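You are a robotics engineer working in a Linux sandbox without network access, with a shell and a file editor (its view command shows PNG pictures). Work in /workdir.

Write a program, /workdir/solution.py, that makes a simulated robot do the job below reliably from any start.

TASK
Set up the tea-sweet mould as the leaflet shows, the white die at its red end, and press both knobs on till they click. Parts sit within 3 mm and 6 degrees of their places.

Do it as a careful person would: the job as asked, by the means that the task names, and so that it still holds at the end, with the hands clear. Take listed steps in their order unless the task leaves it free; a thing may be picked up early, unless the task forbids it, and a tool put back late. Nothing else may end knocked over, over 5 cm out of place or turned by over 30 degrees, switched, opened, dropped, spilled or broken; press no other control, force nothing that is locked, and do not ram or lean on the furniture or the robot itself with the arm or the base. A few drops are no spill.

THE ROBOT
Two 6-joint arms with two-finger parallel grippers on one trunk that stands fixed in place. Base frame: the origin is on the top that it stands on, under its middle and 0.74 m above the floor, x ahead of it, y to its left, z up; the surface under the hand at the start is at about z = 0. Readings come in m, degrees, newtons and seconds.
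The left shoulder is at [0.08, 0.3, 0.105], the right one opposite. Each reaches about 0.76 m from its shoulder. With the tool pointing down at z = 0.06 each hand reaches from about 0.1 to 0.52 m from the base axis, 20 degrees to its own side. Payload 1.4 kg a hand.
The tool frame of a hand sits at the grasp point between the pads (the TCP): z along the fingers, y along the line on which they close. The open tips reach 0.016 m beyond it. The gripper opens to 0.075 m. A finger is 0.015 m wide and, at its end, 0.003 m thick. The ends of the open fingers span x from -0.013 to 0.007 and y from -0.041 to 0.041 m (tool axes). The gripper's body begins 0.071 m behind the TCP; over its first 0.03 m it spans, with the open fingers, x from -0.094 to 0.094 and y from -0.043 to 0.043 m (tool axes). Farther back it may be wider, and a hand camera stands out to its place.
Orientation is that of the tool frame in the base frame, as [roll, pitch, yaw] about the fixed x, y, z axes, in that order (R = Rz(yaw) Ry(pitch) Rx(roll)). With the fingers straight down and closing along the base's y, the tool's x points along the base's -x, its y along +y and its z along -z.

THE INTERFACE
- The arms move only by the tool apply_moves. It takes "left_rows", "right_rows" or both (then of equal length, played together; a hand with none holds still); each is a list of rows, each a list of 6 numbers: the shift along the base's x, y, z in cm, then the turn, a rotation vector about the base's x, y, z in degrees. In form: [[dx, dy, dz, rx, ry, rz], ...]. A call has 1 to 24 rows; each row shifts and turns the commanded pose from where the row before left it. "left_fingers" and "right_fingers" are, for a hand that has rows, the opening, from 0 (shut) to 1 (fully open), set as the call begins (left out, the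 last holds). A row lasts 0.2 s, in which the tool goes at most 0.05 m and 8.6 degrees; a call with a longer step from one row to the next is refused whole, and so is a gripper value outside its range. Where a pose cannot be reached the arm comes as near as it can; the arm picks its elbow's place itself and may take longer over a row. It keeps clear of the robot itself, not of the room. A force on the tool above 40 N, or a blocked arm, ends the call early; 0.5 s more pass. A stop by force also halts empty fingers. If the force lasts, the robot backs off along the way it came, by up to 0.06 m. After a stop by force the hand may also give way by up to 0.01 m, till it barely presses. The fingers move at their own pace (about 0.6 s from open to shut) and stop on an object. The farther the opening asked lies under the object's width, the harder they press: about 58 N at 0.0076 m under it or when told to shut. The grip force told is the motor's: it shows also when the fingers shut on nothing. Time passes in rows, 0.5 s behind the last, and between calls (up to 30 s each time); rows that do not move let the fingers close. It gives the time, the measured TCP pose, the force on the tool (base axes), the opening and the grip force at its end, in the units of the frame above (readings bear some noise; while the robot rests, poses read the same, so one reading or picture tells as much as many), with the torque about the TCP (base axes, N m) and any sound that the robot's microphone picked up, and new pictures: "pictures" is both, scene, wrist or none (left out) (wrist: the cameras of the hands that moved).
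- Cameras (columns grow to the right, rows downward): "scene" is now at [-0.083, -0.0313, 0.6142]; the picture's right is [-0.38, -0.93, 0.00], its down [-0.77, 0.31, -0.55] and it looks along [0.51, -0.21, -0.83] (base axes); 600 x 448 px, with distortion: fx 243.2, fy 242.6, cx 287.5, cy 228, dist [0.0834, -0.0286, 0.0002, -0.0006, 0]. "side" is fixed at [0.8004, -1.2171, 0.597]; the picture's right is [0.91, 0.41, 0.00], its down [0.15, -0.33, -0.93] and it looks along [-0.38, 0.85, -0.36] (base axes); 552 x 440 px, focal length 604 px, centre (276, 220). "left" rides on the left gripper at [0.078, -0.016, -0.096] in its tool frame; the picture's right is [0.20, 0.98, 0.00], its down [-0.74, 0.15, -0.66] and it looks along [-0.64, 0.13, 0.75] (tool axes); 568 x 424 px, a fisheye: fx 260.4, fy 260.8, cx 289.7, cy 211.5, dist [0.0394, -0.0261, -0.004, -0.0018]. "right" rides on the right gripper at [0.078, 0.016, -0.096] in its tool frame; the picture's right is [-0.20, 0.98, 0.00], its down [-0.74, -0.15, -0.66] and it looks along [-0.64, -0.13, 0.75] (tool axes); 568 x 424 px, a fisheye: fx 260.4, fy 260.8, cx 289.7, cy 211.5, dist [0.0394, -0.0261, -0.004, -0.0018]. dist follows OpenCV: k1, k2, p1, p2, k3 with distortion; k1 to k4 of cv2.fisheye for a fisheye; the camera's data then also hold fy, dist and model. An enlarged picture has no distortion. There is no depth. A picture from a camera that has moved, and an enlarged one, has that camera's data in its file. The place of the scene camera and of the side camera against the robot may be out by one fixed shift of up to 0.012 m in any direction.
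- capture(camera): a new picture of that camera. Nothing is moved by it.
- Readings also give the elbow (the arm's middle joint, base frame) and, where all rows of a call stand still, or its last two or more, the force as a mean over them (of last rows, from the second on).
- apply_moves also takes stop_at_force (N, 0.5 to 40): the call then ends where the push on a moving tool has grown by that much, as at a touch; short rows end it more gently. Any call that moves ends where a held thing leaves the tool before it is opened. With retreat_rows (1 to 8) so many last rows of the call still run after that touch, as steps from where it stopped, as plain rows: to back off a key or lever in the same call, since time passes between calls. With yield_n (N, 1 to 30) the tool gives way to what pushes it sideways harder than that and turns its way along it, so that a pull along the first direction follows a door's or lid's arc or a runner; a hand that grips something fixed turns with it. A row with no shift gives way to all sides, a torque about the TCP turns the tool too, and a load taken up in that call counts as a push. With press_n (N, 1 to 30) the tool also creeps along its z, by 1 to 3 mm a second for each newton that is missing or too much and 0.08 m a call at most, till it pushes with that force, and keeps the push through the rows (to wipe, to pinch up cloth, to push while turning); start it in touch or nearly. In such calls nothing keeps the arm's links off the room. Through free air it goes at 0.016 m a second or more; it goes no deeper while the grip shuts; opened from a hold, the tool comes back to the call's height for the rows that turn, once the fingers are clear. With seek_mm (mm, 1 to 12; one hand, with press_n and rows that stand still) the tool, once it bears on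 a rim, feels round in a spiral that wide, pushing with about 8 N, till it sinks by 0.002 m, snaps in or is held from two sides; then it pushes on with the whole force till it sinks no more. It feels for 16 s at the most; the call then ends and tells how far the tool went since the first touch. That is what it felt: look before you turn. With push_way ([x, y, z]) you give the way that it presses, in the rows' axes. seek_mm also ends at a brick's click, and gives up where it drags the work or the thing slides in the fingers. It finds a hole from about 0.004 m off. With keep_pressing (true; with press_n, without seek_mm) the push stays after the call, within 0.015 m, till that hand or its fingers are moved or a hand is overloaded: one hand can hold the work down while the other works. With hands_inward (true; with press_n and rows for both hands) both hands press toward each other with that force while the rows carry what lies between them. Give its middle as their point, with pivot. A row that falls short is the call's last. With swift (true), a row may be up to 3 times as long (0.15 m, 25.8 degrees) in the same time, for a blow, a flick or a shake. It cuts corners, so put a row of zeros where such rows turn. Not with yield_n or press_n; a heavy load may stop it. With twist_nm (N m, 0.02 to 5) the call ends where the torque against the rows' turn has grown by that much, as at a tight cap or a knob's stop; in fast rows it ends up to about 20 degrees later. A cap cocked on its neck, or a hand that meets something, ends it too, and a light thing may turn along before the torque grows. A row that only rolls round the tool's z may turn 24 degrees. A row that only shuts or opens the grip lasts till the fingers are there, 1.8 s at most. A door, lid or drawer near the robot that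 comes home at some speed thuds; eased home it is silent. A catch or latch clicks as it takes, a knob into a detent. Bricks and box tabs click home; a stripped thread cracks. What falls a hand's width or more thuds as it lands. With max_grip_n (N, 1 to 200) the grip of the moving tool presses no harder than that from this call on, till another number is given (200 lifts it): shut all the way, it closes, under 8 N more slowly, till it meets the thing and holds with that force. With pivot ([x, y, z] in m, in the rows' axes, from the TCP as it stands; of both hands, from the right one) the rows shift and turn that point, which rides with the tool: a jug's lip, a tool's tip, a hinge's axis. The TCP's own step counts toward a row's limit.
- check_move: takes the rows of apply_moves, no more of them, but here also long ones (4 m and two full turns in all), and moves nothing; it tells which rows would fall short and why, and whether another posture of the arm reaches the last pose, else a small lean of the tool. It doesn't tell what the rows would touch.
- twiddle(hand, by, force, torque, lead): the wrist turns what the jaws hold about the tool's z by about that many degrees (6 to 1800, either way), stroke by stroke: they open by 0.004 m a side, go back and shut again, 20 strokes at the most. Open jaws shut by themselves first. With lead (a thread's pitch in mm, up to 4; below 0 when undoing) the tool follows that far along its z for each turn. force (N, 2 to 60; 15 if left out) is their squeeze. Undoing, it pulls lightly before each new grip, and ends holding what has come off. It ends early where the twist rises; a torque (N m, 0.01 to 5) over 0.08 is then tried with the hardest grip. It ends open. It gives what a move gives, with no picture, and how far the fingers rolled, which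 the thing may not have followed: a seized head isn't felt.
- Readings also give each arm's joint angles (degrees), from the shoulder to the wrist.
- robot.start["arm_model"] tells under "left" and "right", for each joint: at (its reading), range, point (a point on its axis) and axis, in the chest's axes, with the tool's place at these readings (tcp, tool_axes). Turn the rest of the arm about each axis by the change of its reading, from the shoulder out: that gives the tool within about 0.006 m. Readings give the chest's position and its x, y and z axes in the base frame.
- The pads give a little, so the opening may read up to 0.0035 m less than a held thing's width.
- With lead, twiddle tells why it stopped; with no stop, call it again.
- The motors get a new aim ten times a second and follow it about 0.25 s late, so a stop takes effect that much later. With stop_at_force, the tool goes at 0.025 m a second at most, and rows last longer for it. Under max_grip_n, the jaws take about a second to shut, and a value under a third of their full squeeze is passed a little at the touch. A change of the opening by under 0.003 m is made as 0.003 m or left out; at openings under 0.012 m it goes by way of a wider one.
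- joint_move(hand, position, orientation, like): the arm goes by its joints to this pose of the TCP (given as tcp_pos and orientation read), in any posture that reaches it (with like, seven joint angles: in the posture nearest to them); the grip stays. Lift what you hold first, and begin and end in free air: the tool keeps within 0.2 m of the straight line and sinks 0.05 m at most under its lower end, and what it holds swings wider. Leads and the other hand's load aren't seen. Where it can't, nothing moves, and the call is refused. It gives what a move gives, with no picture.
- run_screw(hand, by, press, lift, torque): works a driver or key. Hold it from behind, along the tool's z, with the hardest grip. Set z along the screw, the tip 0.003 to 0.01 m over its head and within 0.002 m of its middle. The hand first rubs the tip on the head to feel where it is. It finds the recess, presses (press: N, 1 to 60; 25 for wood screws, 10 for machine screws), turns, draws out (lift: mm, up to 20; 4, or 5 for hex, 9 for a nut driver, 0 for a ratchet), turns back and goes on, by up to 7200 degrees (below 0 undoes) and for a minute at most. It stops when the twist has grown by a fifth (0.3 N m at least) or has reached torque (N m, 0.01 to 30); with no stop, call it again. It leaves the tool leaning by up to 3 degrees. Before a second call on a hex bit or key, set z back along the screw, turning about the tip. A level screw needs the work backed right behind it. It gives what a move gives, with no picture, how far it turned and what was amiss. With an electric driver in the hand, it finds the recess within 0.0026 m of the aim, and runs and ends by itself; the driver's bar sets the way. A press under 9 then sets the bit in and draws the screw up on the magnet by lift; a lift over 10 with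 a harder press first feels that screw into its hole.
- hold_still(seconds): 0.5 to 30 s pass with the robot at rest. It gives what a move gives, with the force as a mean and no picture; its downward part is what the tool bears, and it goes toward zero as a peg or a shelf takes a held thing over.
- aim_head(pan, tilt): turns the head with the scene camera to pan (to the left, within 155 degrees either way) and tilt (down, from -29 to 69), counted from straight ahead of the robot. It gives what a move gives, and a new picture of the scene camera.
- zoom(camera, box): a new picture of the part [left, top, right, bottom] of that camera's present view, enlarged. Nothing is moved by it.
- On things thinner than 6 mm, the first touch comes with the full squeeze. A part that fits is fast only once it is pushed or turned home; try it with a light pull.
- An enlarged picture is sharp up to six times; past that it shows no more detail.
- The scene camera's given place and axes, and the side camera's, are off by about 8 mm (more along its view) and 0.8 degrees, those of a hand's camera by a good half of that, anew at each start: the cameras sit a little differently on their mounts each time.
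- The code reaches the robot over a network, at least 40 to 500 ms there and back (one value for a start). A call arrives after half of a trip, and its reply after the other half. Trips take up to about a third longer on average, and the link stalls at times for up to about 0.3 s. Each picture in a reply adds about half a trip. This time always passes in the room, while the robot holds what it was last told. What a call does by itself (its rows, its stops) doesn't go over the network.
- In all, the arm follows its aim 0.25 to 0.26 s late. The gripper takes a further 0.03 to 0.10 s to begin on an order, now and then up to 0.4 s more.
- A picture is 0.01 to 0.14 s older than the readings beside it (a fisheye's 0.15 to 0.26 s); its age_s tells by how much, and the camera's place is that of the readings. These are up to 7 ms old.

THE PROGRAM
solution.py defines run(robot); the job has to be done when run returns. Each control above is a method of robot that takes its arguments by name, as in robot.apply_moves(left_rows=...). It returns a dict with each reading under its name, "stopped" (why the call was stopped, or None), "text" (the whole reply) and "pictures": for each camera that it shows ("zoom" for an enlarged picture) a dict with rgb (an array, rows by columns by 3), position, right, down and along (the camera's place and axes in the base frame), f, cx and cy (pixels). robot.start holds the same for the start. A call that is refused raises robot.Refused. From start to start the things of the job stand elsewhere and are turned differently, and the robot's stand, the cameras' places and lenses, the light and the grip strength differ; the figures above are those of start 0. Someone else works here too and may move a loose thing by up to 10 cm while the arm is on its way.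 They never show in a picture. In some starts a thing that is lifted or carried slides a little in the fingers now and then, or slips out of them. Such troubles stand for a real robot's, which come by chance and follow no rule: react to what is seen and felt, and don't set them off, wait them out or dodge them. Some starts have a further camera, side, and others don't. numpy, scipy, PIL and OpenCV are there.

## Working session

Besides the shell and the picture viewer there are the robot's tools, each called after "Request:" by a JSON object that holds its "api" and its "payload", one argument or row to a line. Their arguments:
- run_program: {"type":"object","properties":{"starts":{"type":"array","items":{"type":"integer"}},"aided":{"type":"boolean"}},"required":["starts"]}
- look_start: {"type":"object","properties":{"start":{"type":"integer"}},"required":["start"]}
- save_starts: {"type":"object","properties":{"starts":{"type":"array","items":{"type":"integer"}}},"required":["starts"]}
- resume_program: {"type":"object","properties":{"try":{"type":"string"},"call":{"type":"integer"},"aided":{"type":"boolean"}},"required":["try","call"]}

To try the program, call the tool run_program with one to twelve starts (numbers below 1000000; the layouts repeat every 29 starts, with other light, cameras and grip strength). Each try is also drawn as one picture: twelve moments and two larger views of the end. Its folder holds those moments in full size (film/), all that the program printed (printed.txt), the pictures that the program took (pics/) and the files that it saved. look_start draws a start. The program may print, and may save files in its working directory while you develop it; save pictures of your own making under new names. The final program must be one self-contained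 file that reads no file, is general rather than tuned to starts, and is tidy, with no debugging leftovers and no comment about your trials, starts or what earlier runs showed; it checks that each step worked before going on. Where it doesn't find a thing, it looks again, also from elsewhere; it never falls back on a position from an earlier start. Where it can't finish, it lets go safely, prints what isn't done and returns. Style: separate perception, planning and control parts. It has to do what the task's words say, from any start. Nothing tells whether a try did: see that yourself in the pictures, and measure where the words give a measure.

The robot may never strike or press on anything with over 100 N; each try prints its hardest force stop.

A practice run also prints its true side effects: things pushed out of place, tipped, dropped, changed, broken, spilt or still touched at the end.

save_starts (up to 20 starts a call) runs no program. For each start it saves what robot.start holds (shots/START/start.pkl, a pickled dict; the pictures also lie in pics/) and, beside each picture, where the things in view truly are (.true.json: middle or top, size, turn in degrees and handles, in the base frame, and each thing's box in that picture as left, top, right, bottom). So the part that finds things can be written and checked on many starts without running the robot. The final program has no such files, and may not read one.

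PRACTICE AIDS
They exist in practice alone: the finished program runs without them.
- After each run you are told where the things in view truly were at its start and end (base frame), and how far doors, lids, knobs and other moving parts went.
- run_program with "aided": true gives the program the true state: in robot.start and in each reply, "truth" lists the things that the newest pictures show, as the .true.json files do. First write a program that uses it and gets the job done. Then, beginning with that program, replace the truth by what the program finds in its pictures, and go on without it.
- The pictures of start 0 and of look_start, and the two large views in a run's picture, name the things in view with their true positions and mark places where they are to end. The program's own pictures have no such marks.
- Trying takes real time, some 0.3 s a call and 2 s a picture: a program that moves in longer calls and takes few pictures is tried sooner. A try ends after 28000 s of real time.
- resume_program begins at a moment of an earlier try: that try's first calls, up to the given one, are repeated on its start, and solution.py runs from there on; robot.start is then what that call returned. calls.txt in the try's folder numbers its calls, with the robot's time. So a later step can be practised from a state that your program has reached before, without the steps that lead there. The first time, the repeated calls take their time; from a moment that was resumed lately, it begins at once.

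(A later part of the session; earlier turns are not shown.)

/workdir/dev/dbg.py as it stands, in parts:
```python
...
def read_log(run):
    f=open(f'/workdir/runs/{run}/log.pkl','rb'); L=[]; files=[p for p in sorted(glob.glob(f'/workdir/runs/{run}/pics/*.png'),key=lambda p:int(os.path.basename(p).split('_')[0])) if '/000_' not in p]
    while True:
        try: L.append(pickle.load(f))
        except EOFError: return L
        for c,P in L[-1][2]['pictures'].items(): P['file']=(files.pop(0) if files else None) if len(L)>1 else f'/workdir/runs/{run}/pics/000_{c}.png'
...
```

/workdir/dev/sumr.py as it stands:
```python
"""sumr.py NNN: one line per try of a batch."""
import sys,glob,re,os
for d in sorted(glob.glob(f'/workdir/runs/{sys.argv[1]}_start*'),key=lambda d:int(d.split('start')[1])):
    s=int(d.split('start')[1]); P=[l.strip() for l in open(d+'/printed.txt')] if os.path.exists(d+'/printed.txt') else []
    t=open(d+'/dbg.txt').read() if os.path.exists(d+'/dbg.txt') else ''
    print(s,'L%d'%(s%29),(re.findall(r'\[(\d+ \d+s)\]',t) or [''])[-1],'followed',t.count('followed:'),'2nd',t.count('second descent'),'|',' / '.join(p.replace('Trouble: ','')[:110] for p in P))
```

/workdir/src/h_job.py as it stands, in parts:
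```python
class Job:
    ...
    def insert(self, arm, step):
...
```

Request:
{"api": "run_program", "payload": {
  "starts": [174,179,180,182,184,185,186,188,189,190,191,193],
  "aided": true
}}

```text
start 174: the program ran to its end; ended at 742 s after 349 calls; force stops 0; side effects: none; picture: runs/018_start174/film.png
truly, at the start (base frame, m): sweet mould base middle [0.27, -0.15, 0.038], turned -94.0 degrees; rest stick middle [0.519, -0.445, 0.011], turned -50.0 degrees; rest stick middle [0.339, -0.449, 0.018], turned 2.0 degrees; white flower die middle [0.337, 0.134, 0.027], turned -91.0 degrees; yellow flower die middle [0.276, 0.199, 0.027], turned -91.0 degrees; green flower die middle [0.467, 0.05, 0.02], turned -44.0 degrees; pink flower die middle [0.275, 0.135, 0.027], turned -91.0 degrees; blue flower die middle [0.4, 0.197, 0.027], turned -91.0 degrees; black flower die middle [0.338, 0.198, 0.027], turned -91.0 degrees; six-hole board middle [0.37, -0.143, 0.01], turned -90.0 degrees; wooden knob middle [0.273, -0.42, 0.02], turned -88.0 degrees; wooden knob middle [0.275, -0.484, 0.02], turned -88.0 degrees; fittings tray middle [0.329, -0.449, 0.006], turned -88.0 degrees; die tray middle [0.337, 0.166, 0.006], turned -91.0 degrees; platter lid middle [0.59, -0.43, -0.15], turned -90.0 degrees
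truly, at the end (base frame, m): sweet mould base middle [0.27, -0.15, 0.038], turned -94.0 degrees; rest stick middle [0.261, -0.284, 0.033], turned 86.0 degrees; rest stick middle [0.278, -0.015, 0.033], turned 86.0 degrees; white flower die middle [0.277, -0.045, 0.036], turned -124.0 degrees; yellow flower die middle [0.274, -0.087, 0.036], turned -125.0 degrees; green flower die middle [0.272, -0.129, 0.036], turned -78.0 degrees; pink flower die middle [0.269, -0.17, 0.036], turned -95.0 degrees; blue flower die middle [0.266, -0.212, 0.036], turned -140.0 degrees; black flower die middle [0.264, -0.255, 0.036], turned -79.0 degrees; six-hole board middle [0.271, -0.15, 0.054], turned -94.0 degrees; wooden knob middle [0.281, 0.01, 0.078], turned 29.0 degrees; wooden knob middle [0.26, -0.309, 0.078], turned -46.0 degrees; fittings tray middle [0.329, -0.449, 0.006], turned -88.0 degrees
The mould is set up.

start 179: the program ran to its end; ended at 1036 s after 390 calls; force stops 0; side effects: none; picture: runs/018_start179/film.png
truly, at the start (base frame, m): sweet mould base middle [0.277, -0.092, 0.038], turned -90.0 degrees; rest stick middle [0.486, -0.339, 0.011], turned 87.0 degrees; rest stick middle [0.313, -0.379, 0.018], turned 0.0 degrees; white flower die middle [0.359, 0.178, 0.027], turned -87.0 degrees; yellow flower die middle [0.294, 0.239, 0.027], turned -87.0 degrees; green flower die middle [0.421, 0.181, 0.027], turned -87.0 degrees; pink flower die middle [0.163, 0.092, 0.02], turned 110.0 degrees; blue flower die middle [0.418, 0.245, 0.027], turned -87.0 degrees; black flower die middle [0.356, 0.242, 0.027], turned -87.0 degrees; six-hole board middle [0.387, -0.07, 0.01], turned -87.0 degrees; wooden knob middle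 [0.234, -0.318, 0.02], turned 37.0 degrees; wooden knob middle [0.249, -0.411, 0.02], turned -90.0 degrees; die tray middle [0.358, 0.21, 0.006], turned -87.0 degrees; fittings tray middle [0.303, -0.379, 0.006], turned -90.0 degrees; tea-sweet mould leaflet middle [0.592, -0.08, 0.133], turned -86.0 degrees
truly, at the end (base frame, m): sweet mould base middle [0.277, -0.092, 0.038], turned -90.0 degrees; rest stick middle [0.269, -0.227, 0.033], turned 89.0 degrees; rest stick middle [0.275, 0.043, 0.033], turned 90.0 degrees; white flower die middle [0.276, 0.013, 0.036], turned -162.0 degrees; yellow flower die middle [0.276, -0.029, 0.036], turned -147.0 degrees; green flower die middle [0.277, -0.071, 0.036], turned -102.0 degrees; pink flower die middle [0.277, -0.114, 0.036], turned 111.0 degrees; blue flower die middle [0.277, -0.155, 0.036], turned -147.0 degrees; black flower die middle [0.278, -0.198, 0.036], turned -149.0 degrees; six-hole board middle [0.276, -0.093, 0.054], turned -90.0 degrees; wooden knob middle [0.276, 0.068, 0.078], turned 159.0 degrees; wooden knob middle [0.277, -0.252, 0.078], turned -45.0 degrees; fittings tray middle [0.303, -0.379, 0.006], turned -90.0 degrees; die tray middle [0.358, 0.21, 0.006], turned -87.0 degrees
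truly, parts that move: brown mailer front wall turns from 90 (shut) to 0 (open) degrees: 0 at the start, 0 to 0 on the way, 0 at the end
Trouble: the right arm was stopped: stopped in row 7 (right hand): the held thing left the tool; the commanded pose is now the measured one
The mould is set up.

start 180: the program ran to its end; ended at 939 s after 382 calls; force stops 0; side effects: none; picture: runs/018_start180/film.png
truly, at the start (base frame, m): sweet mould base middle [0.279, -0.143, 0.038], turned -90.0 degrees; rest stick middle [0.41, -0.444, 0.018], turned -2.0 degrees; rest stick middle [0.355, -0.443, 0.018], turned -2.0 degrees; white flower die middle [0.33, 0.13, 0.027], turned -91.0 degrees; yellow flower die middle [0.268, 0.195, 0.027], turned -91.0 degrees; green flower die middle [0.392, 0.13, 0.027], turned -91.0 degrees; pink flower die middle [0.18, 0.049, 0.02], turned 10.0 degrees; blue flower die middle [0.392, 0.194, 0.027], turned -91.0 degrees; black flower die middle [0.33, 0.194, 0.027], turned -91.0 degrees; six-hole board middle [0.412, -0.137, 0.01], turned -83.0 degrees; wooden knob middle [0.278, -0.381, 0.02], turned -26.0 degrees; wooden knob middle [0.289, -0.473, 0.02], turned -92.0 degrees; die tray middle [0.33, 0.162, 0.006], turned -91.0 degrees; fittings tray middle [0.345, -0.442, 0.006], turned -92.0 degrees; tea-sweet mould leaflet middle [0.582, -0.134, 0.133], turned -89.0 degrees
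truly, at the end (base frame, m): sweet mould base middle [0.279, -0.143, 0.038], turned -90.0 degrees; rest stick middle [0.28, -0.278, 0.033], turned 90.0 degrees; rest stick middle [0.279, -0.007, 0.033], turned 90.0 degrees; white flower die middle [0.279, -0.038, 0.036], turned -135.0 degrees; yellow flower die middle [0.28, -0.08, 0.036], turned -136.0 degrees; green flower die middle [0.279, -0.122, 0.036], turned -91.0 degrees; pink flower die middle [0.279, -0.164, 0.036], turned 10.0 degrees; blue flower die middle [0.28, -0.206, 0.036], turned -135.0 degrees; black flower die middle [0.28, -0.247, 0.036], turned -75.0 degrees; six-hole board middle [0.279, -0.143, 0.054], turned -90.0 degrees; wooden knob middle [0.279, 0.017, 0.078], turned 34.0 degrees; wooden knob middle [0.279, -0.303, 0.078], turned -62.0 degrees; fittings tray middle [0.345, -0.442, 0.006], turned -92.0 degrees; die tray middle [0.33, 0.163, 0.006], turned -91.0 degrees
truly, parts that move: brown mailer right inner wall turns from 90 (shut) to 0 (open) degrees: 0 at the start, 0 to 0 on the way, 0 at the end; brown mailer right outer wall turns from 90 (shut) to 0 (open) degrees: -0 at the start, -0 to -0 on the way, -0 at the end; brown mailer front wall turns from 90 (shut) to 0 (open) degrees: 0 at the start, 0 to 0 on the way, 0 at the end; brown mailer right front ear turns from 90 (shut) to 0 (open) degrees: -0 at the start, -0 to -0 on the way, -0 at the end
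Trouble: the right arm was stopped: stopped in row 5 (right hand): the held thing left the tool; the commanded pose is now the measured one
The mould is set up.

start 182: the program ran to its end; ended at 836 s after 370 calls; force stops 0; side effects: none; picture: runs/018_start182/film.png
truly, at the start (base frame, m): sweet mould base middle [0.283, -0.201, 0.038], turned -86.0 degrees; rest stick middle [0.5, -0.548, 0.011], turned -170.0 degrees; rest stick middle [0.35, -0.49, 0.018], turned 0.0 degrees; white flower die middle [0.324, 0.074, 0.027], turned -89.0 degrees; yellow flower die middle [0.261, 0.137, 0.027], turned -89.0 degrees; green flower die middle [0.591, 0.068, 0.02], turned -34.0 degrees; pink flower die middle [0.262, 0.073, 0.027], turned -89.0 degrees; blue flower die middle [0.385, 0.14, 0.027], turned -89.0 degrees; black flower die middle [0.323, 0.138, 0.027], turned -89.0 degrees; six-hole board middle [0.404, -0.171, 0.01], turned -87.0 degrees; wooden knob middle [0.132, -0.396, 0.013], turned -55.0 degrees; wooden knob middle [0.285, -0.522, 0.02], turned -90.0 degrees; fittings tray middle [0.34, -0.49, 0.006], turned -90.0 degrees; die tray middle [0.324, 0.106, 0.006], turned -89.0 degrees; wooden press screw middle [0.228, -0.455, -0.316], turned 0.0 degrees
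truly, at the end (base frame, m): sweet mould base middle [0.283, -0.201, 0.038], turned -86.0 degrees; rest stick middle [0.292, -0.335, 0.033], turned -86.0 degrees; rest stick middle [0.275, -0.066, 0.033], turned 94.0 degrees; white flower die middle [0.277, -0.096, 0.036], turned -114.0 degrees; yellow flower die middle [0.279, -0.138, 0.036], turned -69.0 degrees; green flower die middle [0.282, -0.18, 0.036], turned -45.0 degrees; pink flower die middle [0.284, -0.222, 0.036], turned -144.0 degrees; blue flower die middle [0.288, -0.264, 0.036], turned -84.0 degrees; black flower die middle [0.291, -0.306, 0.036], turned 141.0 degrees; six-hole board middle [0.283, -0.201, 0.054], turned -86.0 degrees; wooden knob middle [0.295, -0.36, 0.078], turned -80.0 degrees; wooden knob middle [0.272, -0.041, 0.078], turned 5.0 degrees; fittings tray middle [0.34, -0.49, 0.006], turned -90.0 degrees
truly, parts that move: brown mailer right inner wall turns from 90 (shut) to 0 (open) degrees: 0 at the start, 0 to 0 on the way, 0 at the end; brown mailer right outer wall turns from 90 (shut) to 0 (open) degrees: -0 at the start, -0 to -0 on the way, -0 at the end; brown mailer front wall turns from 90 (shut) to 0 (open) degrees: 0 at the start, 0 to 0 on the way, 0 at the end; brown mailer right front ear turns from 90 (shut) to 0 (open) degrees: -0 at the start, -0 to -0 on the way, -0 at the end
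The mould is set up.

start 184: the program ran to its end; ended at 1433 s after 700 calls; force stops 0; side effects: none; picture: runs/018_start184/film.png
truly, at the start (base frame, m): sweet mould base middle [0.272, -0.134, 0.038], turned -94.0 degrees; rest stick middle [0.493, -0.438, 0.011], turned 155.0 degrees; rest stick middle [0.334, -0.448, 0.018], turned 8.0 degrees; white flower die middle [0.34, 0.128, 0.027], turned -90.0 degrees; yellow flower die middle [0.278, 0.192, 0.027], turned -90.0 degrees; green flower die middle [0.51, 0.136, 0.02], turned -130.0 degrees; pink flower die middle [0.278, 0.128, 0.027], turned -90.0 degrees; blue flower die middle [0.49, 0.203, 0.02], turned -1.0 degrees; black flower die middle [0.34, 0.192, 0.027], turned -90.0 degrees; six-hole board middle [0.394, -0.129, 0.01], turned -92.0 degrees; wooden knob middle [0.176, -0.333, 0.013], turned -14.0 degrees; wooden knob middle [0.274, -0.489, 0.02], turned -82.0 degrees; die tray middle [0.34, 0.16, 0.006], turned -90.0 degrees; fittings tray middle [0.324, -0.449, 0.006], turned -82.0 degrees; tea-sweet mould leaflet middle [0.596, -0.139, 0.133], turned -98.0 degrees
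truly, at the end (base frame, m): sweet mould base middle [0.272, -0.134, 0.038], turned -94.0 degrees; rest stick middle [0.264, -0.268, 0.033], turned -94.0 degrees; rest stick middle [0.28, 0.001, 0.033], turned 86.0 degrees; white flower die middle [0.278, -0.028, 0.036], turned -124.0 degrees; yellow flower die middle [0.276, -0.071, 0.036], turned -154.0 degrees; green flower die middle [0.274, -0.113, 0.036], turned -164.0 degrees; pink flower die middle [0.271, -0.155, 0.036], turned -94.0 degrees; blue flower die middle [0.504, 0.221, 0.014], turned -35.0 degrees; black flower die middle [0.34, 0.192, 0.027], turned -90.0 degrees; six-hole board middle [0.394, -0.129, 0.01], turned -92.0 degrees; wooden knob middle [0.176, -0.333, 0.013], turned -14.0 degrees; wooden knob middle [0.274, -0.489, 0.02], turned -82.0 degrees; fittings tray middle [0.324, -0.449, 0.006], turned -82.0 degrees; die tray middle [0.34, 0.16, 0.006], turned -90.0 degrees
Trouble: the right arm was stopped: stopped in row 6 (right hand): the held thing left the tool; the commanded pose is now the measured one
Trouble: the left arm was stopped: stopped in row 6 (left hand): the held thing left the tool; the commanded pose is now the measured one
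Trouble: no hand can take the blue die
Trouble: no hand can take the blue die
Trouble: no hand can take the blue die
Trouble: no hand can take the blue die
Trouble: the blue die is not where it was
Trouble: no blue die is to be found
Trouble: no blue die is to be found
Not done: blue die, black die, six-hole board, knob at the red end, knob at the plain end

start 185: the program ran to its end; ended at 830 s after 369 calls; force stops 0; side effects: none; picture: runs/018_start185/film.png
truly, at the start (base frame, m): sweet mould base middle [0.297, -0.135, 0.038], turned -92.0 degrees; rest stick middle [0.546, -0.421, 0.011], turned 106.0 degrees; rest stick middle [0.35, -0.44, 0.018], turned 0.0 degrees; white flower die middle [0.325, 0.133, 0.027], turned -93.0 degrees; yellow flower die middle [0.266, 0.199, 0.027], turned -93.0 degrees; green flower die middle [0.501, 0.139, 0.02], turned 176.0 degrees; pink flower die middle [0.263, 0.136, 0.027], turned -93.0 degrees; blue flower die middle [0.389, 0.194, 0.027], turned -93.0 degrees; black flower die middle [0.327, 0.197, 0.027], turned -93.0 degrees; six-hole board middle [0.416, -0.163, 0.01], turned -87.0 degrees; wooden knob middle [0.149, -0.334, 0.013], turned -87.0 degrees; wooden knob middle [0.285, -0.472, 0.02], turned -90.0 degrees; fittings tray middle [0.34, -0.44, 0.006], turned -90.0 degrees; die tray middle [0.326, 0.165, 0.006], turned -93.0 degrees; wooden press screw middle [0.228, -0.405, -0.316], turned 0.0 degrees
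truly, at the end (base frame, m): sweet mould base middle [0.297, -0.135, 0.038], turned -92.0 degrees; rest stick middle [0.292, -0.27, 0.033], turned 87.0 degrees; rest stick middle [0.303, 0.001, 0.033], turned 87.0 degrees; white flower die middle [0.301, -0.03, 0.036], turned -126.0 degrees; yellow flower die middle [0.3, -0.072, 0.036], turned -140.0 degrees; green flower die middle [0.299, -0.114, 0.036], turned 143.0 degrees; pink flower die middle [0.296, -0.156, 0.036], turned -96.0 degrees; blue flower die middle [0.295, -0.198, 0.036], turned -141.0 degrees; black flower die middle [0.293, -0.239, 0.036], turned -80.0 degrees; six-hole board middle [0.297, -0.135, 0.054], turned -93.0 degrees; wooden knob middle [0.304, 0.025, 0.078], turned -90.0 degrees; wooden knob middle [0.29, -0.294, 0.078], turned -48.0 degrees; fittings tray middle [0.34, -0.44, 0.006], turned -90.0 degrees; die tray middle [0.326, 0.165, 0.006], turned -93.0 degrees
truly, parts that move: brown mailer right inner wall turns from 90 (shut) to 0 (open) degrees: 0 at the start, 0 to 0 on the way, 0 at the end; brown mailer right outer wall turns from 90 (shut) to 0 (open) degrees: -0 at the start, -0 to -0 on the way, -0 at the end; brown mailer right front ear turns from 90 (shut) to 0 (open) degrees: -0 at the start, -0 to -0 on the way, -0 at the end; brown mailer front wall turns from 90 (shut) to 0 (open) degrees: 0 at the start, 0 to 0 on the way, 0 at the end
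The mould is set up.

start 186: the program ran to its end; ended at 789 s after 367 calls; force stops 0; side effects: none; picture: runs/018_start186/film.png
truly, at the start (base frame, m): sweet mould base middle [0.285, -0.133, 0.038], turned -88.0 degrees; rest stick middle [0.402, -0.43, 0.018], turned 3.0 degrees; rest stick middle [0.347, -0.433, 0.018], turned 3.0 degrees; white flower die middle [0.34, 0.128, 0.027], turned -90.0 degrees; yellow flower die middle [0.278, 0.192, 0.027], turned -90.0 degrees; green flower die middle [0.438, 0.071, 0.02], turned -55.0 degrees; pink flower die middle [0.278, 0.128, 0.027], turned -90.0 degrees; blue flower die middle [0.519, 0.162, 0.02], turned 56.0 degrees; black flower die middle [0.34, 0.192, 0.027], turned -90.0 degrees; six-hole board middle [0.38, -0.144, 0.01], turned -92.0 degrees; wooden knob middle [0.253, -0.378, 0.02], turned 91.0 degrees; wooden knob middle [0.284, -0.468, 0.02], turned -87.0 degrees; die tray middle [0.34, 0.16, 0.006], turned -90.0 degrees; fittings tray middle [0.337, -0.433, 0.006], turned -87.0 degrees; tea-sweet mould leaflet middle [0.599, -0.116, 0.133], turned -92.0 degrees; short end board middle [0.305, -0.275, -0.318], turned -90.0 degrees
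truly, at the end (base frame, m): sweet mould base middle [0.285, -0.133, 0.038], turned -88.0 degrees; rest stick middle [0.286, -0.268, 0.033], turned 92.0 degrees; rest stick middle [0.277, 0.002, 0.033], turned 92.0 degrees; white flower die middle [0.281, -0.028, 0.036], turned -117.0 degrees; yellow flower die middle [0.282, -0.07, 0.036], turned -117.0 degrees; green flower die middle [0.284, -0.112, 0.036], turned -113.0 degrees; pink flower die middle [0.286, -0.154, 0.036], turned -87.0 degrees; blue flower die middle [0.288, -0.197, 0.036], turned 30.0 degrees; black flower die middle [0.289, -0.238, 0.036], turned -72.0 degrees; six-hole board middle [0.284, -0.133, 0.054], turned -88.0 degrees; wooden knob middle [0.278, 0.027, 0.078], turned -146.0 degrees; wooden knob middle [0.292, -0.293, 0.078], turned -39.0 degrees; fittings tray middle [0.336, -0.433, 0.006], turned -86.0 degrees
truly, parts that move: brown mailer right inner wall turns from 90 (shut) to 0 (open) degrees: 0 at the start, 0 to 0 on the way, 0 at the end; brown mailer right front ear turns from 90 (shut) to 0 (open) degrees: -0 at the start, -0 to -0 on the way, -0 at the end; brown mailer right outer wall turns from 90 (shut) to 0 (open) degrees: -0 at the start, -0 to -0 on the way, -0 at the end; brown mailer front wall turns from 90 (shut) to 0 (open) degrees: 0 at the start, 0 to 0 on the way, 0 at the end; brown mailer back wall turns from 90 (shut) to 0 (open) degrees: -0 at the start, -0 to -0 on the way, -0 at the end
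The mould is set up.

start 188: the program ran to its end; ended at 813 s after 361 calls; force stops 0; side effects: none; picture: runs/018_start188/film.png
truly, at the start (base frame, m): sweet mould base middle [0.289, -0.132, 0.038], turned -93.0 degrees; rest stick middle [0.412, -0.439, 0.018], turned -6.0 degrees; rest stick middle [0.358, -0.433, 0.018], turned -6.0 degrees; white flower die middle [0.335, 0.132, 0.027], turned -88.0 degrees; yellow flower die middle [0.271, 0.193, 0.027], turned -88.0 degrees; green flower die middle [0.528, 0.121, 0.02], turned 91.0 degrees; pink flower die middle [0.273, 0.129, 0.027], turned -88.0 degrees; blue flower die middle [0.519, 0.214, 0.02], turned 81.0 degrees; black flower die middle [0.333, 0.196, 0.027], turned -88.0 degrees; six-hole board middle [0.416, -0.137, 0.01], turned -87.0 degrees; wooden knob middle [0.296, -0.394, 0.02], turned -96.0 degrees; wooden knob middle [0.289, -0.458, 0.02], turned -96.0 degrees; die tray middle [0.334, 0.164, 0.006], turned -88.0 degrees; fittings tray middle [0.348, -0.432, 0.006], turned -96.0 degrees; tea-sweet mould leaflet middle [0.596, -0.149, 0.133], turned -98.0 degrees; slim dish tray middle [0.32, -0.36, -0.184], turned -90.0 degrees
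truly, at the end (base frame, m): sweet mould base middle [0.289, -0.133, 0.038], turned -93.0 degrees; rest stick middle [0.281, -0.267, 0.033], turned 87.0 degrees; rest stick middle [0.296, 0.002, 0.033], turned 86.0 degrees; white flower die middle [0.295, -0.028, 0.036], turned -121.0 degrees; yellow flower die middle [0.292, -0.07, 0.036], turned -105.0 degrees; green flower die middle [0.29, -0.112, 0.036], turned 73.0 degrees; pink flower die middle [0.288, -0.153, 0.036], turned -91.0 degrees; blue flower die middle [0.286, -0.196, 0.036], turned 33.0 degrees; black flower die middle [0.283, -0.237, 0.036], turned -76.0 degrees; six-hole board middle [0.289, -0.133, 0.054], turned -93.0 degrees; wooden knob middle [0.298, 0.027, 0.078], turned -24.0 degrees; wooden knob middle [0.28, -0.292, 0.078], turned -68.0 degrees; fittings tray middle [0.348, -0.432, 0.006], turned -96.0 degrees; slim dish tray middle [0.32, -0.36, -0.184], turned -90.0 degrees; die tray middle [0.334, 0.164, 0.006], turned -88.0 degrees
truly, parts that move: brown mailer right outer wall turns from 90 (shut) to 0 (open) degrees: -0 at the start, -0 to -0 on the way, -0 at the end; brown mailer back wall turns from 90 (shut) to 0 (open) degrees: -0 at the start, -0 to -0 on the way, -0 at the end
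The mould is set up.

start 189: the program ran to its end; ended at 878 s after 356 calls; force stops 0; side effects: none; picture: runs/018_start189/film.png
truly, at the start (base frame, m): sweet mould base middle [0.273, -0.135, 0.038], turned -89.0 degrees; rest stick middle [0.404, -0.425, 0.018], turned 2.0 degrees; rest stick middle [0.349, -0.427, 0.018], turned 2.0 degrees; white flower die middle [0.335, 0.132, 0.027], turned -89.0 degrees; yellow flower die middle [0.271, 0.195, 0.027], turned -89.0 degrees; green flower die middle [0.487, 0.142, 0.02], turned -34.0 degrees; pink flower die middle [0.273, 0.131, 0.027], turned -89.0 degrees; blue flower die middle [0.395, 0.197, 0.027], turned -89.0 degrees; black flower die middle [0.333, 0.196, 0.027], turned -89.0 degrees; six-hole board middle [0.419, -0.119, 0.01], turned -90.0 degrees; wooden knob middle [0.18, -0.236, 0.013], turned -129.0 degrees; wooden knob middle [0.285, -0.462, 0.02], turned -88.0 degrees; die tray middle [0.334, 0.164, 0.006], turned -89.0 degrees; fittings tray middle [0.339, -0.427, 0.006], turned -88.0 degrees; tea-sweet mould leaflet middle [0.621, -0.175, 0.133], turned -90.0 degrees
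truly, at the end (base frame, m): sweet mould base middle [0.273, -0.135, 0.038], turned -89.0 degrees; rest stick middle [0.275, -0.27, 0.033], turned 91.0 degrees; rest stick middle [0.27, 0.0, 0.033], turned 90.0 degrees; white flower die middle [0.27, -0.03, 0.036], turned -118.0 degrees; yellow flower die middle [0.272, -0.072, 0.036], turned -148.0 degrees; green flower die middle [0.272, -0.114, 0.036], turned -79.0 degrees; pink flower die middle [0.273, -0.156, 0.036], turned -88.0 degrees; blue flower die middle [0.274, -0.198, 0.036], turned -133.0 degrees; black flower die middle [0.275, -0.24, 0.036], turned -73.0 degrees; six-hole board middle [0.273, -0.136, 0.054], turned -89.0 degrees; wooden knob middle [0.27, 0.025, 0.078], turned -158.0 degrees; wooden knob middle [0.275, -0.295, 0.078], turned -42.0 degrees; fittings tray middle [0.339, -0.427, 0.006], turned -88.0 degrees; die tray middle [0.334, 0.164, 0.006], turned -89.0 degrees
The mould is set up.

start 190: the program ran to its end; ended at 717 s after 337 calls; force stops 0; side effects: none; picture: runs/018_start190/film.png
truly, at the start (base frame, m): sweet mould base middle [0.234, -0.246, 0.038], turned -84.0 degrees; rest stick middle [0.355, -0.54, 0.018], turned 0.0 degrees; rest stick middle [0.3, -0.54, 0.018], turned 0.0 degrees; white flower die middle [0.281, 0.027, 0.027], turned -82.0 degrees; yellow flower die middle [0.211, 0.081, 0.027], turned -82.0 degrees; green flower die middle [0.421, 0.023, 0.02], turned -70.0 degrees; pink flower die middle [0.22, 0.018, 0.027], turned -82.0 degrees; blue flower die middle [0.334, 0.098, 0.027], turned -82.0 degrees; black flower die middle [0.272, 0.09, 0.027], turned -82.0 degrees; six-hole board middle [0.369, -0.243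, 0.01], turned -87.0 degrees; wooden knob middle [0.262, -0.478, 0.02], turned 19.0 degrees; wooden knob middle [0.417, -0.562, 0.013], turned 50.0 degrees; fittings tray middle [0.29, -0.54, 0.006], turned -90.0 degrees; die tray middle [0.277, 0.058, 0.006], turned -82.0 degrees
truly, at the end (base frame, m): sweet mould base middle [0.234, -0.246, 0.038], turned -84.0 degrees; rest stick middle [0.247, -0.381, 0.033], turned 96.0 degrees; rest stick middle [0.22, -0.112, 0.033], turned 95.0 degrees; white flower die middle [0.224, -0.142, 0.036], turned -63.0 degrees; yellow flower die middle [0.228, -0.184, 0.036], turned -63.0 degrees; green flower die middle [0.232, -0.226, 0.036], turned -50.0 degrees; pink flower die middle [0.236, -0.267, 0.036], turned 178.0 degrees; blue flower die middle [0.24, -0.308, 0.036], turned 178.0 degrees; black flower die middle [0.244, -0.35, 0.036], turned 147.0 degrees; six-hole board middle [0.233, -0.247, 0.054], turned -84.0 degrees; wooden knob middle [0.218, -0.087, 0.078], turned 128.0 degrees; wooden knob middle [0.249, -0.406, 0.078], turned 55.0 degrees; fittings tray middle [0.29, -0.539, 0.006], turned -90.0 degrees
truly, parts that move: brown mailer front wall turns from 90 (shut) to 0 (open) degrees: 0 at the start, 0 to 0 on the way, 0 at the end
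The mould is set up.

start 191: the program ran to its end; ended at 70 s after 64 calls; force stops 0; side effects: none; picture: runs/018_start191/film.png
truly, at the start (base frame, m): sweet mould base middle [0.278, -0.138, 0.038], turned -82.0 degrees; rest stick middle [0.415, -0.423, 0.018], turned 4.0 degrees; rest stick middle [0.34, -0.439, 0.018], turned 4.0 degrees; white flower die middle [0.34, 0.128, 0.027], turned -90.0 degrees; yellow flower die middle [0.278, 0.192, 0.027], turned -90.0 degrees; green flower die middle [0.549, 0.158, 0.02], turned 79.0 degrees; pink flower die middle [0.278, 0.128, 0.027], turned -90.0 degrees; blue flower die middle [0.405, 0.206, 0.027], turned 85.0 degrees; black flower die middle [0.34, 0.192, 0.027], turned -90.0 degrees; six-hole board middle [0.425, -0.144, 0.01], turned -90.0 degrees; wooden knob middle [0.273, -0.412, 0.02], turned -86.0 degrees; wooden knob middle [0.277, -0.476, 0.02], turned -86.0 degrees; die tray middle [0.34, 0.16, 0.006], turned -90.0 degrees; fittings tray middle [0.33, -0.44, 0.006], turned -86.0 degrees; tea-sweet mould leaflet middle [0.576, -0.144, 0.133], turned -88.0 degrees
truly, at the end (base frame, m): sweet mould base middle [0.278, -0.138, 0.038], turned -82.0 degrees; rest stick middle [0.415, -0.423, 0.018], turned 4.0 degrees; rest stick middle [0.34, -0.439, 0.018], turned 4.0 degrees; white flower die middle [0.34, 0.128, 0.027], turned -90.0 degrees; yellow flower die middle [0.278, 0.192, 0.027], turned -90.0 degrees; green flower die middle [0.549, 0.158, 0.02], turned 79.0 degrees; pink flower die middle [0.278, 0.128, 0.027], turned -90.0 degrees; blue flower die middle [0.405, 0.206, 0.027], turned 85.0 degrees; black flower die middle [0.34, 0.192,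 0.027], turned -90.0 degrees; six-hole board middle [0.425, -0.144, 0.01], turned -90.0 degrees; wooden knob middle [0.273, -0.412, 0.02], turned -86.0 degrees; wooden knob middle [0.277, -0.476, 0.02], turned -86.0 degrees; fittings tray middle [0.33, -0.44, 0.006], turned -86.0 degrees; die tray middle [0.34, 0.16, 0.006], turned -90.0 degrees
Trouble: the mould and its leaflet are not in sight
Trouble: the mould and its leaflet are not in sight
Trouble: the mould and its leaflet are not in sight
Trouble: the mould and its leaflet are not in sight
Trouble: the mould and its leaflet are not in sight
Trouble: the mould and its leaflet are not in sight
Trouble: the mould and its leaflet are not in sight
Trouble: the mould and its leaflet are not in sight
Not done: rest stick at the red end, rest stick at the plain end, white die, yellow die, green die, pink die, blue die, black die, six-hole board, knob at the red end, knob at the plain end

start 193: the program ran to its end; ended at 795 s after 370 calls; force stops 0; side effects: none; picture: runs/018_start193/film.png
truly, at the start (base frame, m): sweet mould base middle [0.294, -0.179, 0.038], turned -88.0 degrees; rest stick middle [0.519, -0.507, 0.011], turned 6.0 degrees; rest stick middle [0.342, -0.49, 0.018], turned -3.0 degrees; white flower die middle [0.331, 0.083, 0.027], turned -89.0 degrees; yellow flower die middle [0.268, 0.146, 0.027], turned -89.0 degrees; green flower die middle [0.53, 0.073, 0.02], turned 7.0 degrees; pink flower die middle [0.269, 0.082, 0.027], turned -89.0 degrees; blue flower die middle [0.41, 0.121, 0.027], turned 52.0 degrees; black flower die middle [0.33, 0.147, 0.027], turned -89.0 degrees; six-hole board middle [0.423, -0.172, 0.01], turned -85.0 degrees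; wooden knob middle [0.143, -0.39, 0.013], turned 119.0 degrees; wooden knob middle [0.275, -0.519, 0.02], turned -93.0 degrees; fittings tray middle [0.332, -0.49, 0.006], turned -93.0 degrees; die tray middle [0.33, 0.115, 0.006], turned -89.0 degrees
truly, at the end (base frame, m): sweet mould base middle [0.294, -0.179, 0.038], turned -88.0 degrees; rest stick middle [0.299, -0.314, 0.033], turned 92.0 degrees; rest stick middle [0.29, -0.044, 0.033], turned 92.0 degrees; white flower die middle [0.291, -0.074, 0.036], turned -117.0 degrees; yellow flower die middle [0.293, -0.116, 0.036], turned -117.0 degrees; green flower die middle [0.294, -0.158, 0.036], turned 9.0 degrees; pink flower die middle [0.295, -0.2, 0.036], turned -87.0 degrees; blue flower die middle [0.297, -0.242, 0.036], turned 39.0 degrees; black flower die middle [0.298, -0.284, 0.036], turned 168.0 degrees; six-hole board middle [0.294, -0.179, 0.054], turned -88.0 degrees; wooden knob middle [0.299, -0.339, 0.078], turned 91.0 degrees; wooden knob middle [0.289, -0.019, 0.078], turned -1.0 degrees; fittings tray middle [0.332, -0.49, 0.006], turned -93.0 degrees
The mould is set up.
```

```bash
cd /workdir; python dev/sumr.py 018 | cut -c1-200; grep -n "stick\|centre\|MISHAP\|lowered\|follow" runs/018_start179/dbg.txt | cut -c1-220 | head -50; python - <<'E'
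import sys; sys.path.insert(0,'/workdir/dev')
from dbg import *
L=read_log('018_start179'); t=[r['truth'] for _,_,r in L if r.get('truth')][-1]; print(t[:3])
E
head -12 runs/018_start191/dbg.txt | cut -c1-200; ls runs/018_start191/dbg
```

```text
174 L0 347 737s followed 0 2nd 0 | The mould is set up.
179 L5 388 1029s followed 0 2nd 1 | the right arm was stopped: stopped in row 7 (right hand): the held thing left the tool; the commanded pose is  / The mould is set up.
180 L6 380 933s followed 0 2nd 0 | the right arm was stopped: stopped in row 5 (right hand): the held thing left the tool; the commanded pose is  / The mould is set up.
182 L8 368 831s followed 1 2nd 3 | The mould is set up.
184 L10 698 1427s followed 0 2nd 0 | the right arm was stopped: stopped in row 6 (right hand): the held thing left the tool; the commanded pose is  / the left arm was stopped: stopped in row 6 (left h
185 L11 367 825s followed 0 2nd 1 | The mould is set up.
186 L12 365 783s followed 0 2nd 0 | The mould is set up.
188 L14 359 807s followed 0 2nd 1 | The mould is set up.
189 L15 354 873s followed 0 2nd 1 | The mould is set up.
190 L16 335 713s followed 0 2nd 1 | The mould is set up.
191 L17 64 69s followed 0 2nd 0 | the mould and its leaflet are not in sight / the mould and its leaflet are not in sight / the mould and its leaflet are not in sight / the mould and its leaflet are n
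193 L19 368 790s followed 0 2nd 2 | The mould is set up.
15:[28 51s] finds stick: [(0.83, 303.0, -384.0, 18.0, 1), (0.81, 474.0, -344.0, 11.0, 1)]
31:[41 98s] plan stick: right 2.83 [-30.71   6.46 119.14  51.33  91.13  59.63] tilt 0.0 0.0 [19.   0.  14.5] None
32:[47 114s] look stick: 0.88 [ 302.02 -382.91   18.21] [-0.67  1.29  0.25] 1.0
33:[47 114s] plan stick: right 2.23 [-30.54   6.2  119.37  51.37  91.13  59.72] tilt 0.0 0.0 [19.   0.  14.5] None
35:[51 123s] look stick: 0.91 [ 302.05 -383.23   17.93] [ 0.03 -0.33 -0.28] 1.0
37:[58 142s] inspect stick: (95, 116) [-0.46 -0.1   0.17 -0.01 -0.14 -0.21] (604, 650) [-1.15  0.91  1.14 -0.2   0.06  0.08]
40:[62 153s] inspect stick: (101, 116) [-0.01 -0.01  0.25 -0.01  0.24 -0.04] (576, 618) [ 0.57  0.32 -0.52 -0.14 -0.03 -0.17]
42:[63 160s] lowered: -3.0 [ 0.19 -0.25 -0.54  0.08 -0.03  0.12] [-0.8, -0.3, -0.5]
43:[64 163s] lowered: -3.0 [-0.2   0.02 -0.49  0.38 -0.03  0.42] [-1.3, -1.3, -1.1]
44:[64 163s] centre: -0.21
45:[69 170s] check stick: (158, 175) (708, 756) [-0.23  0.13 -1.82  0.41 -1.23  0.76] [0.9]
47:[69 170s] plan stick: right 3.39 [-5.58 27.18 92.34 47.09 90.29 -0.98] tilt 10.0 0.0 [-33.74   0.    15.47] [ 0.26 -0.56  0.01]
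48:[73 182s] look stick: 0.76 [ 475.84 -344.62   10.88] [ 1.39 -0.96 -0.05] 1.0
49:[73 182s] plan stick: right 2.86 [-5.71 27.5  91.87 47.24 90.24 -1.31] tilt 10.0 0.0 [-33.74   0.    15.47] [ 0.26 -0.56  0.01]
51:[77 193s] look stick: 0.66 [ 475.82 -343.31   10.69] [-0.02  1.31 -0.19] 1.0
55:[86 227s] plan stick: right 2.17 [-52.9   28.22  91.58  56.75  91.43   1.77] tilt 0.0 0.0 [19.   0.  14.5] None
56:[90 233s] look stick: 0.99 [ 253.59 -560.31   10.97] [-1.72  0.41 -0.27] 1.0
57:[90 233s] plan stick: right 1.59 [-53.08  27.95  92.05  56.54  91.43   1.64] tilt 0.0 0.0 [19.   0.  14.5] None
59:[94 242s] look stick: 0.98 [ 254.28 -560.32   11.04] [ 0.7  -0.01  0.07] 1.0
61:[101 261s] inspect stick: (113, 116) [-0.09 -0.11  0.04 -0.03  0.02 -0.15] (429, 462) [-0.6  -0.91  0.06 -0.11  0.07  0.3 ]
63:[104 268s] inspect stick: (113, 116) [ 0.    0.01 -0.01 -0.04 -0.03 -0.07] (391, 426) [ 0.51  0.43  0.46 -0.1  -0.02 -0.18]
65:[105 274s] lowered: -3.0 [-0.3   0.52 -0.52  0.   -0.04  0.04] [1.1, 0.0, 1.5]
66:[106 278s] lowered: -3.0 [-0.41 -0.13 -0.52  0.12 -0.05  0.14] [0.7, 0.7, 1.5]
67:[106 278s] centre: -0.43
68:[111 285s] check stick: (147, 164) (464, 533) [-0.71 -0.07  0.44  0.02 -0.25  0.1 ] [0.93]
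81:[130 342s] lowered: 2.0 [ 0.09 -0.15  1.07 -0.05  0.   -0.04] [-0.8, 0.3, -0.8]
82:[131 345s] lowered: -3.0 [ 0.66 -0.03 -0.58  0.05 -0.19 -0.12] [1.8, -2.2, 3.4]
95:[154 402s] lowered: 2.0 [-0.4   0.77  2.13  0.01 -0.02  0.11] [0.8, -0.5, 0.7]
96:[155 405s] lowered: -3.0 [ 0.37  0.34 -0.55  0.1  -0.31 -0.18] [1.7, -2.5, 1.6]
111:[179 467s] lowered: 2.0 [-0.43 -0.05  1.15  0.24  0.17  0.05] [1.3, -2.0, -1.0]
112:[180 471s] lowered: -3.0 [-0.32  0.2  -0.73 -0.07 -0.21 -0.21] [-1.9, 4.0, -2.0]
125:[206 542s] lowered: 2.0 [-0.29  0.05  1.2   0.25 -0.05  0.01] [-1.6, -1.6, -1.5]
126:[207 546s] lowered: -3.0 [ 0.22 -0.25 -0.55 -0.04 -0.03  0.06] [0.7, 0.7, 2.7]
141:[235 622s] lowered: 2.0 [-0.27  0.36  0.2   0.15  0.18  0.02] [-0.2, 2.2, -1.7]
142:[236 626s] lowered: -3.0 [-0.55  0.22 -0.13  0.15 -0.02  0.01] [-2.1, 3.0, -1.5]
157:[262 694s] lowered: 2.0 [-0.88  0.19  1.12  0.04  0.55  0.01] [0.3, -1.2, -0.7]
158:[263 697s] lowered: -3.0 [ 0.24 -0.31 -0.26 -0.22 -0.34 -0.35] [2.2, -1.8, 0.8]
170:[284 756s] MISHAP: Mishap('the right arm was stopped: stopped in row 7 (right hand): the held thing left the tool; the commanded pose is now the measured one')
192:[321 843s] lowered: 23.0 [ 0.5   0.4  24.17 -0.05 -0.11  0.04] [0.5, 0.1, -1.9]
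193:[323 850s] lowered: -3.0 [ 0.01 -0.16  0.49 -0.45  0.02 -0.12] [-2.0, -0.2, -1.6]
212:[354 934s] lowered: 3.0 [ 1.43  0.46  3.01  0.02 -0.09 -0.14] [1.3, 1.7, 0.9]
213:[355 938s] lowered: -3.0 [ 1.45  0.83  0.56 -0.01 -0.69 -0.22] [-1.4, -2.4, -0.7]
228:[380 1006s] lowered: 3.0 [ 0.93 -0.44  3.25  0.14 -0.1  -0.08] [0.2, 1.7, 0.3]
229:[381 1010s] lowered: -3.0 [ 0.86 -0.37  1.1   0.   -0.69 -0.39] [0.1, 0.3, 3.8]
[{'name': 'sweet mould base', 'centre': [0.277, -0.092, 0.038], 'size': [0.38, 0.08, 0.076], 'yaw': -90.0, 'tilt': 0, 'foot_top_z': [0.0, 0.076]}, {'name': 'rest stick', 'centre': [0.269, -0.227, 0.033], 'size': [0.016, 0.12, 0.022], 'yaw': 89.0, 'tilt': 0, 'foot_top_z': [0.022, 0.044]}, {'name': 'rest stick', 'centre': [0.275, 0.043, 0.033], 'size': [0.016, 0.12, 0.022], 'yaw': 90.0, 'tilt': 0, 'foot_top_z': [0.022, 0.044]}]
[4 4s] leaflet: [0.45, 0.2]
[6 7s] leaflet: [0.47, 0.35]
[8 9s] leaflet: [0.51, 0.18]
[8 9s] MISHAP: Mishap('the mould and its leaflet are not in sight')
[12 13s] leaflet: [0.46, 0.27]
[14 15s] leaflet: [0.47, 0.12]
[16 17s] leaflet: [0.46, 0.2]
[16 17s] MISHAP: Mishap('the mould and its leaflet are not in sight')
[20 21s] leaflet: [0.45, 0.23]
[22 23s] leaflet: [0.47, 0.34]
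[24 26s] leaflet: [0.53, 0.19]
[24 26s] MISHAP: Mishap('the mould and its leaflet are not in sight')ls: cannot access 'runs/018_start191/dbg': No such file or directory
```

```bash
cd /workdir; cat > dev/tr.py <<'E'
"""tr.py RUN NAME: when the truth about things with this name changes."""
import sys; sys.path.insert(0,'/workdir/dev')
from dbg import *
L=read_log(sys.argv[1]); seen=set()
for i,(n,k,r) in enumerate(L):
    for t in r.get('truth') or []:
        if sys.argv[2] in t['name']:
            key=(t['name'],*t['centre'],t['yaw'],t['tilt'])
            if key not in seen: seen.add(key); print(i,*key)
E
python dev/tr.py 018_start179 stick; python dev/tr.py 018_start179 "mould base"; sed -n 166,215p runs/018_start179/dbg.txt | cut -c1-200 | grep -v "settle"; echo; python dev/tr.py 018_start186 stick | tail -12;  python dev/tr.py 018_start186 "mould base"; grep "stick\|centre" runs/018_start186/dbg.txt | cut -c1-200
```

```text
0 rest stick 0.486 -0.339 0.011 87.0 0
0 rest stick 0.313 -0.379 0.018 0.0 0
54 rest stick 0.314 -0.379 0.018 1.0 0
55 rest stick 0.278 0.041 0.098 90.0 0
56 rest stick 0.277 0.04 0.051 90.0 1
59 rest stick 0.276 0.043 0.043 90.0 0
60 rest stick 0.275 0.043 0.044 90.0 0
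63 rest stick 0.276 0.043 0.033 90.0 0
80 rest stick 0.486 -0.339 0.011 86.0 0
81 rest stick 0.268 -0.554 0.04 37.0 1
82 rest stick 0.265 -0.554 0.021 36.0 0
83 rest stick 0.265 -0.555 0.011 36.0 0
98 rest stick 0.278 -0.229 0.062 90.0 0
102 rest stick 0.278 -0.228 0.044 90.0 0
105 rest stick 0.277 -0.227 0.033 90.0 0
106 rest stick 0.277 -0.228 0.033 90.0 0
284 rest stick 0.274 -0.228 0.033 90.0 0
309 rest stick 0.269 -0.227 0.033 89.0 0
309 rest stick 0.275 0.043 0.033 90.0 0
0 sweet mould base 0.277 -0.092 0.038 -90.0 0
[279 742s] track board: 0.66 [(0.66, 1)]
[280 742s] look board: 0.65 [374.88 -71.6   10.3 ] [ 0.51 -0.47  0.65] 1.0
[283 753s] grip: 53.6 55.7 [0.34 0.53 0.9 ]
[284 756s] reply: stopped in row 7 (right hand): the held thing left the tool; the commanded pose is now the measured one ['stopped in row 7 (right hand): the held thing left the tool; the commanded p
[284 756s] MISHAP: Mishap('the right arm was stopped: stopped in row 7 (right hand): the held thing left the tool; the commanded pose is now the measured one')
[289 766s] mould again: 908 1048 [ 0.9  -1.81 -0.16 -0.02 -0.18  0.05]
[289 766s] leaflet: [0.83]
[289 766s] mast: 60 60 0.8 [-14.37  -5.68   0.13]
[295 766s] finds board: [(0.84, 352.0, -75.0, 10.0, 1), (0.38, 205.0, -421.0, 10.0, 1)]
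[295 766s] survey:
[295 766s] plan board: right 2.63 [ 39.76  24.04  97.42  48.38  82.45 -47.55] tilt 10.0 0.0 [-1.74  0.   11.97] None
[300 784s] look board: 0.83 [353.12 -72.68   9.66] [ 0.66  2.81 -0.26] 1.0
[300 784s] plan board: right 1.85 [ 40.03  24.52  96.78  48.5   82.48 -47.32] tilt 10.0 0.0 [-1.74  0.   11.97] None
[304 794s] track board: 0.63 [(0.63, 1)]
[305 794s] look board: 0.62 [353.94 -73.3   10.18] [ 0.82 -0.62  0.53] 1.0
[308 806s] grip: 53.8 55.4 [ 0.23 -0.4  -0.05]
[311 810s] inspect board: (336, 369) [ 0.43 -0.28  0.1  -0.4   0.04  0.15] (409, 505) [-0.75 -0.28  0.85 -0.12  0.23  0.31]
[316 825s] inspect board: (341, 368) [ 0.06  0.05 -0.23 -0.23  0.08  0.08] (10, 11) [-0.04  0.06  0.05  0.    0.01 -0.02]
[316 825s] aim: 3.1 [-2.13  1.82 36.83  0.99  0.54  0.04]
[320 836s] inspect board: (347, 368) [-0.05 -0.06  0.14 -0.04 -0.05 -0.03] (27, 28) [ 0.12 -0.88 -0.18 -0.07 -0.06 -0.14]
[320 836s] aim: 1.76 [ 0.48  0.63 38.86  0.35 -0.04  0.31]
[321 843s] lowered: 23.0 [ 0.5   0.4  24.17 -0.05 -0.11  0.04] [0.5, 0.1, -1.9]
[323 850s] lowered: -3.0 [ 0.01 -0.16  0.49 -0.45  0.02 -0.12] [-2.0, -0.2, -1.6]
[328 858s] check board: (482, 499) (123, 124) [-2.34 -0.14  0.26  0.47 -0.11  0.21] [0.62]
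[328 858s] checkpoint: 2
[328 858s] plan knob: right 2.3 [-10.88 -21.71 142.67  49.57  98.41  49.79] tilt 10.0 0.0 [-1.74  0.    9.47] None
[333 870s] look knob: 0.87 [ 222.79 -324.59   19.4 ] [ 1.   -1.34 -0.3 ] 1.0
[333 870s] plan knob: right 1.69 [-11.25 -21.38 142.54  49.31  98.37  49.41] tilt 10.0 0.0 [-1.74  0.    9.47] None
[338 885s] look knob: 0.82 [ 223.39 -324.42   19.56] [0.6  0.17 0.16] 1.0
[341 897s] grip: 24.8 56.0 [ 0.74 -0.4   1.72]
[345 905s] inspect knob: (126, 143) [-0.53 -0.3   0.09  0.    0.21  0.02] (284, 336) [ 1.74  1.51 -2.05 -0.18  0.83  0.72]
[349 916s] inspect knob: (129, 143) [ 0.11 -0.1  -0.07 -0.03 -0.29  0.01] (229, 267) [ 0.88  0.57  0.97  0.06 -0.1  -0.22]
[349 916s] aim: 2.42 [-1.17  2.08 14.65  0.02 -0.06  0.18]
[353 928s] inspect knob: (127, 143) [ 0.03  0.   -0.03 -0.   -0.06  0.01] (232, 268) [ 0.16  0.18 -0.12  0.02  0.02 -0.09]
[353 928s] aim: 0.51 [-0.34  0.28 14.45  0.05  0.3   0.05]
[354 934s] lowered: 3.0 [ 1.43  0.46  3.01  0.02 -0.09 -0.14] [1.3, 1.7, 0.9]
[355 938s] lowered: -3.0 [ 1.45  0.83  0.56 -0.01 -0.69 -0.22] [-1.4, -2.4, -0.7]
[356 941s] reply: None ['heard: snap'] ['heard', 'truth']
[356 941s] press: 18 [-2.9, -3.6, 14.2] snap [ 0.9   0.73  3.91 -0.13  0.4  -0.09]

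64 rest stick 0.277 0.001 0.068 92.0 1
65 rest stick 0.277 0.0 0.067 92.0 1
68 rest stick 0.275 0.002 0.045 93.0 0
71 rest stick 0.275 0.001 0.044 93.0 0
74 rest stick 0.277 0.002 0.033 93.0 0
75 rest stick 0.277 0.002 0.033 92.0 0
92 rest stick 0.403 -0.43 0.018 4.0 1
93 rest stick 0.293 -0.267 0.063 92.0 1
97 rest stick 0.292 -0.267 0.044 93.0 1
100 rest stick 0.291 -0.268 0.033 92.0 0
103 rest stick 0.291 -0.268 0.033 93.0 0
293 rest stick 0.286 -0.268 0.033 92.0 0
0 sweet mould base 0.285 -0.133 0.038 -88.0 0
[29 44s] finds stick: [(0.89, 401.0, -430.0, 18.0, 1), (0.88, 346.0, -433.0, 18.0, 1)]
[42 76s] plan stick: right 2.65 [-35.45  19.62 103.15  55.03  89.33  53.42] tilt 0.0 0.0 [19.   0.  14.5] None
[48 90s] look stick: 0.9 [ 344.9  -434.01   18.08] [-0.9  -0.62  0.15] 1.0
[48 90s] plan stick: right 2.07 [-35.62  19.52 103.24  55.03  89.33  53.29] tilt 0.0 0.0 [19.   0.  14.5] None
[52 102s] track stick: 0.03 [(0.79, 31)]
[53 102s] look stick: 0.81 [ 314.32 -429.57   18.03] [-30.58   4.44  -0.05] 1.0
[53 102s] plan stick: right 3.42 [-22.4    1.8  123.16  49.07  98.49  69.25] tilt 10.0 0.0 [-46.74   0.    15.47] None
[56 106s] look stick: 0.92 [ 315.1  -430.94   18.05] [ 0.79 -1.37  0.02] 1.0
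[56 106s] plan stick: right 2.56 [-22.62   2.03 122.91  49.02  98.47  68.88] tilt 10.0 0.0 [-46.74   0.    15.47] None
[60 113s] look stick: 0.94 [ 314.94 -432.19   18.03] [-0.16 -1.25 -0.02] 1.0
[67 128s] inspect stick: (85, 89) [ 0.66 -0.04 -1.14  0.02 -0.76  0.07] (543, 568) [-0.83  0.36 -0.41 -0.11  0.15  0.23]
[70 134s] inspect stick: (83, 91) [-0.12  0.    0.14  0.03  0.1  -0.04] (461, 483) [ 0.93  0.38  0.28 -0.02 -0.01 -0.19]
[73 138s] inspect stick: (79, 90) [-0.24 -0.08  0.6   0.12 -0.17 -0.04] (459, 484) [ 0.05  0.4   0.43  0.02 -0.08 -0.03]
[75 145s] centre: 0.53
[80 152s] check stick: (151, 174) (631, 654) [-0.62  0.38 -0.93  0.08  0.31 -0.14] [0.89]
[80 152s] plan stick: right 2.39 [-30.8   29.42  88.85  59.43  89.27  58.19] tilt 0.0 0.0 [19.   0.  14.5] None
[85 161s] look stick: 0.91 [ 398.91 -432.16   18.28] [-2.86  1.63  0.33] 1.0
[85 161s] plan stick: right 1.81 [-30.84  28.63  89.98  59.09  89.27  58.49] tilt 0.0 0.0 [19.   0.  14.5] None
[89 168s] look stick: 0.89 [ 399.51 -431.64   18.05] [ 0.6   0.52 -0.23] 1.0
[96 183s] inspect stick: (111, 115) [ 0.02 -0.11 -1.18 -0.02 -0.76 -0.42] (411, 456) [ 0.2  -0.93  0.54 -0.22 -0.01  0.34]
[99 188s] inspect stick: (110, 114) [ 0.02  0.08 -0.06 -0.02  0.05  0.05] (378, 415) [ 0.17 -0.12  0.5  -0.11  0.08 -0.15]
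[101 196s] centre: 0.59
[106 202s] check stick: (154, 180) (462, 525) [ 0.06  0.45  0.25  0.    0.16 -0.13] [0.92]
```

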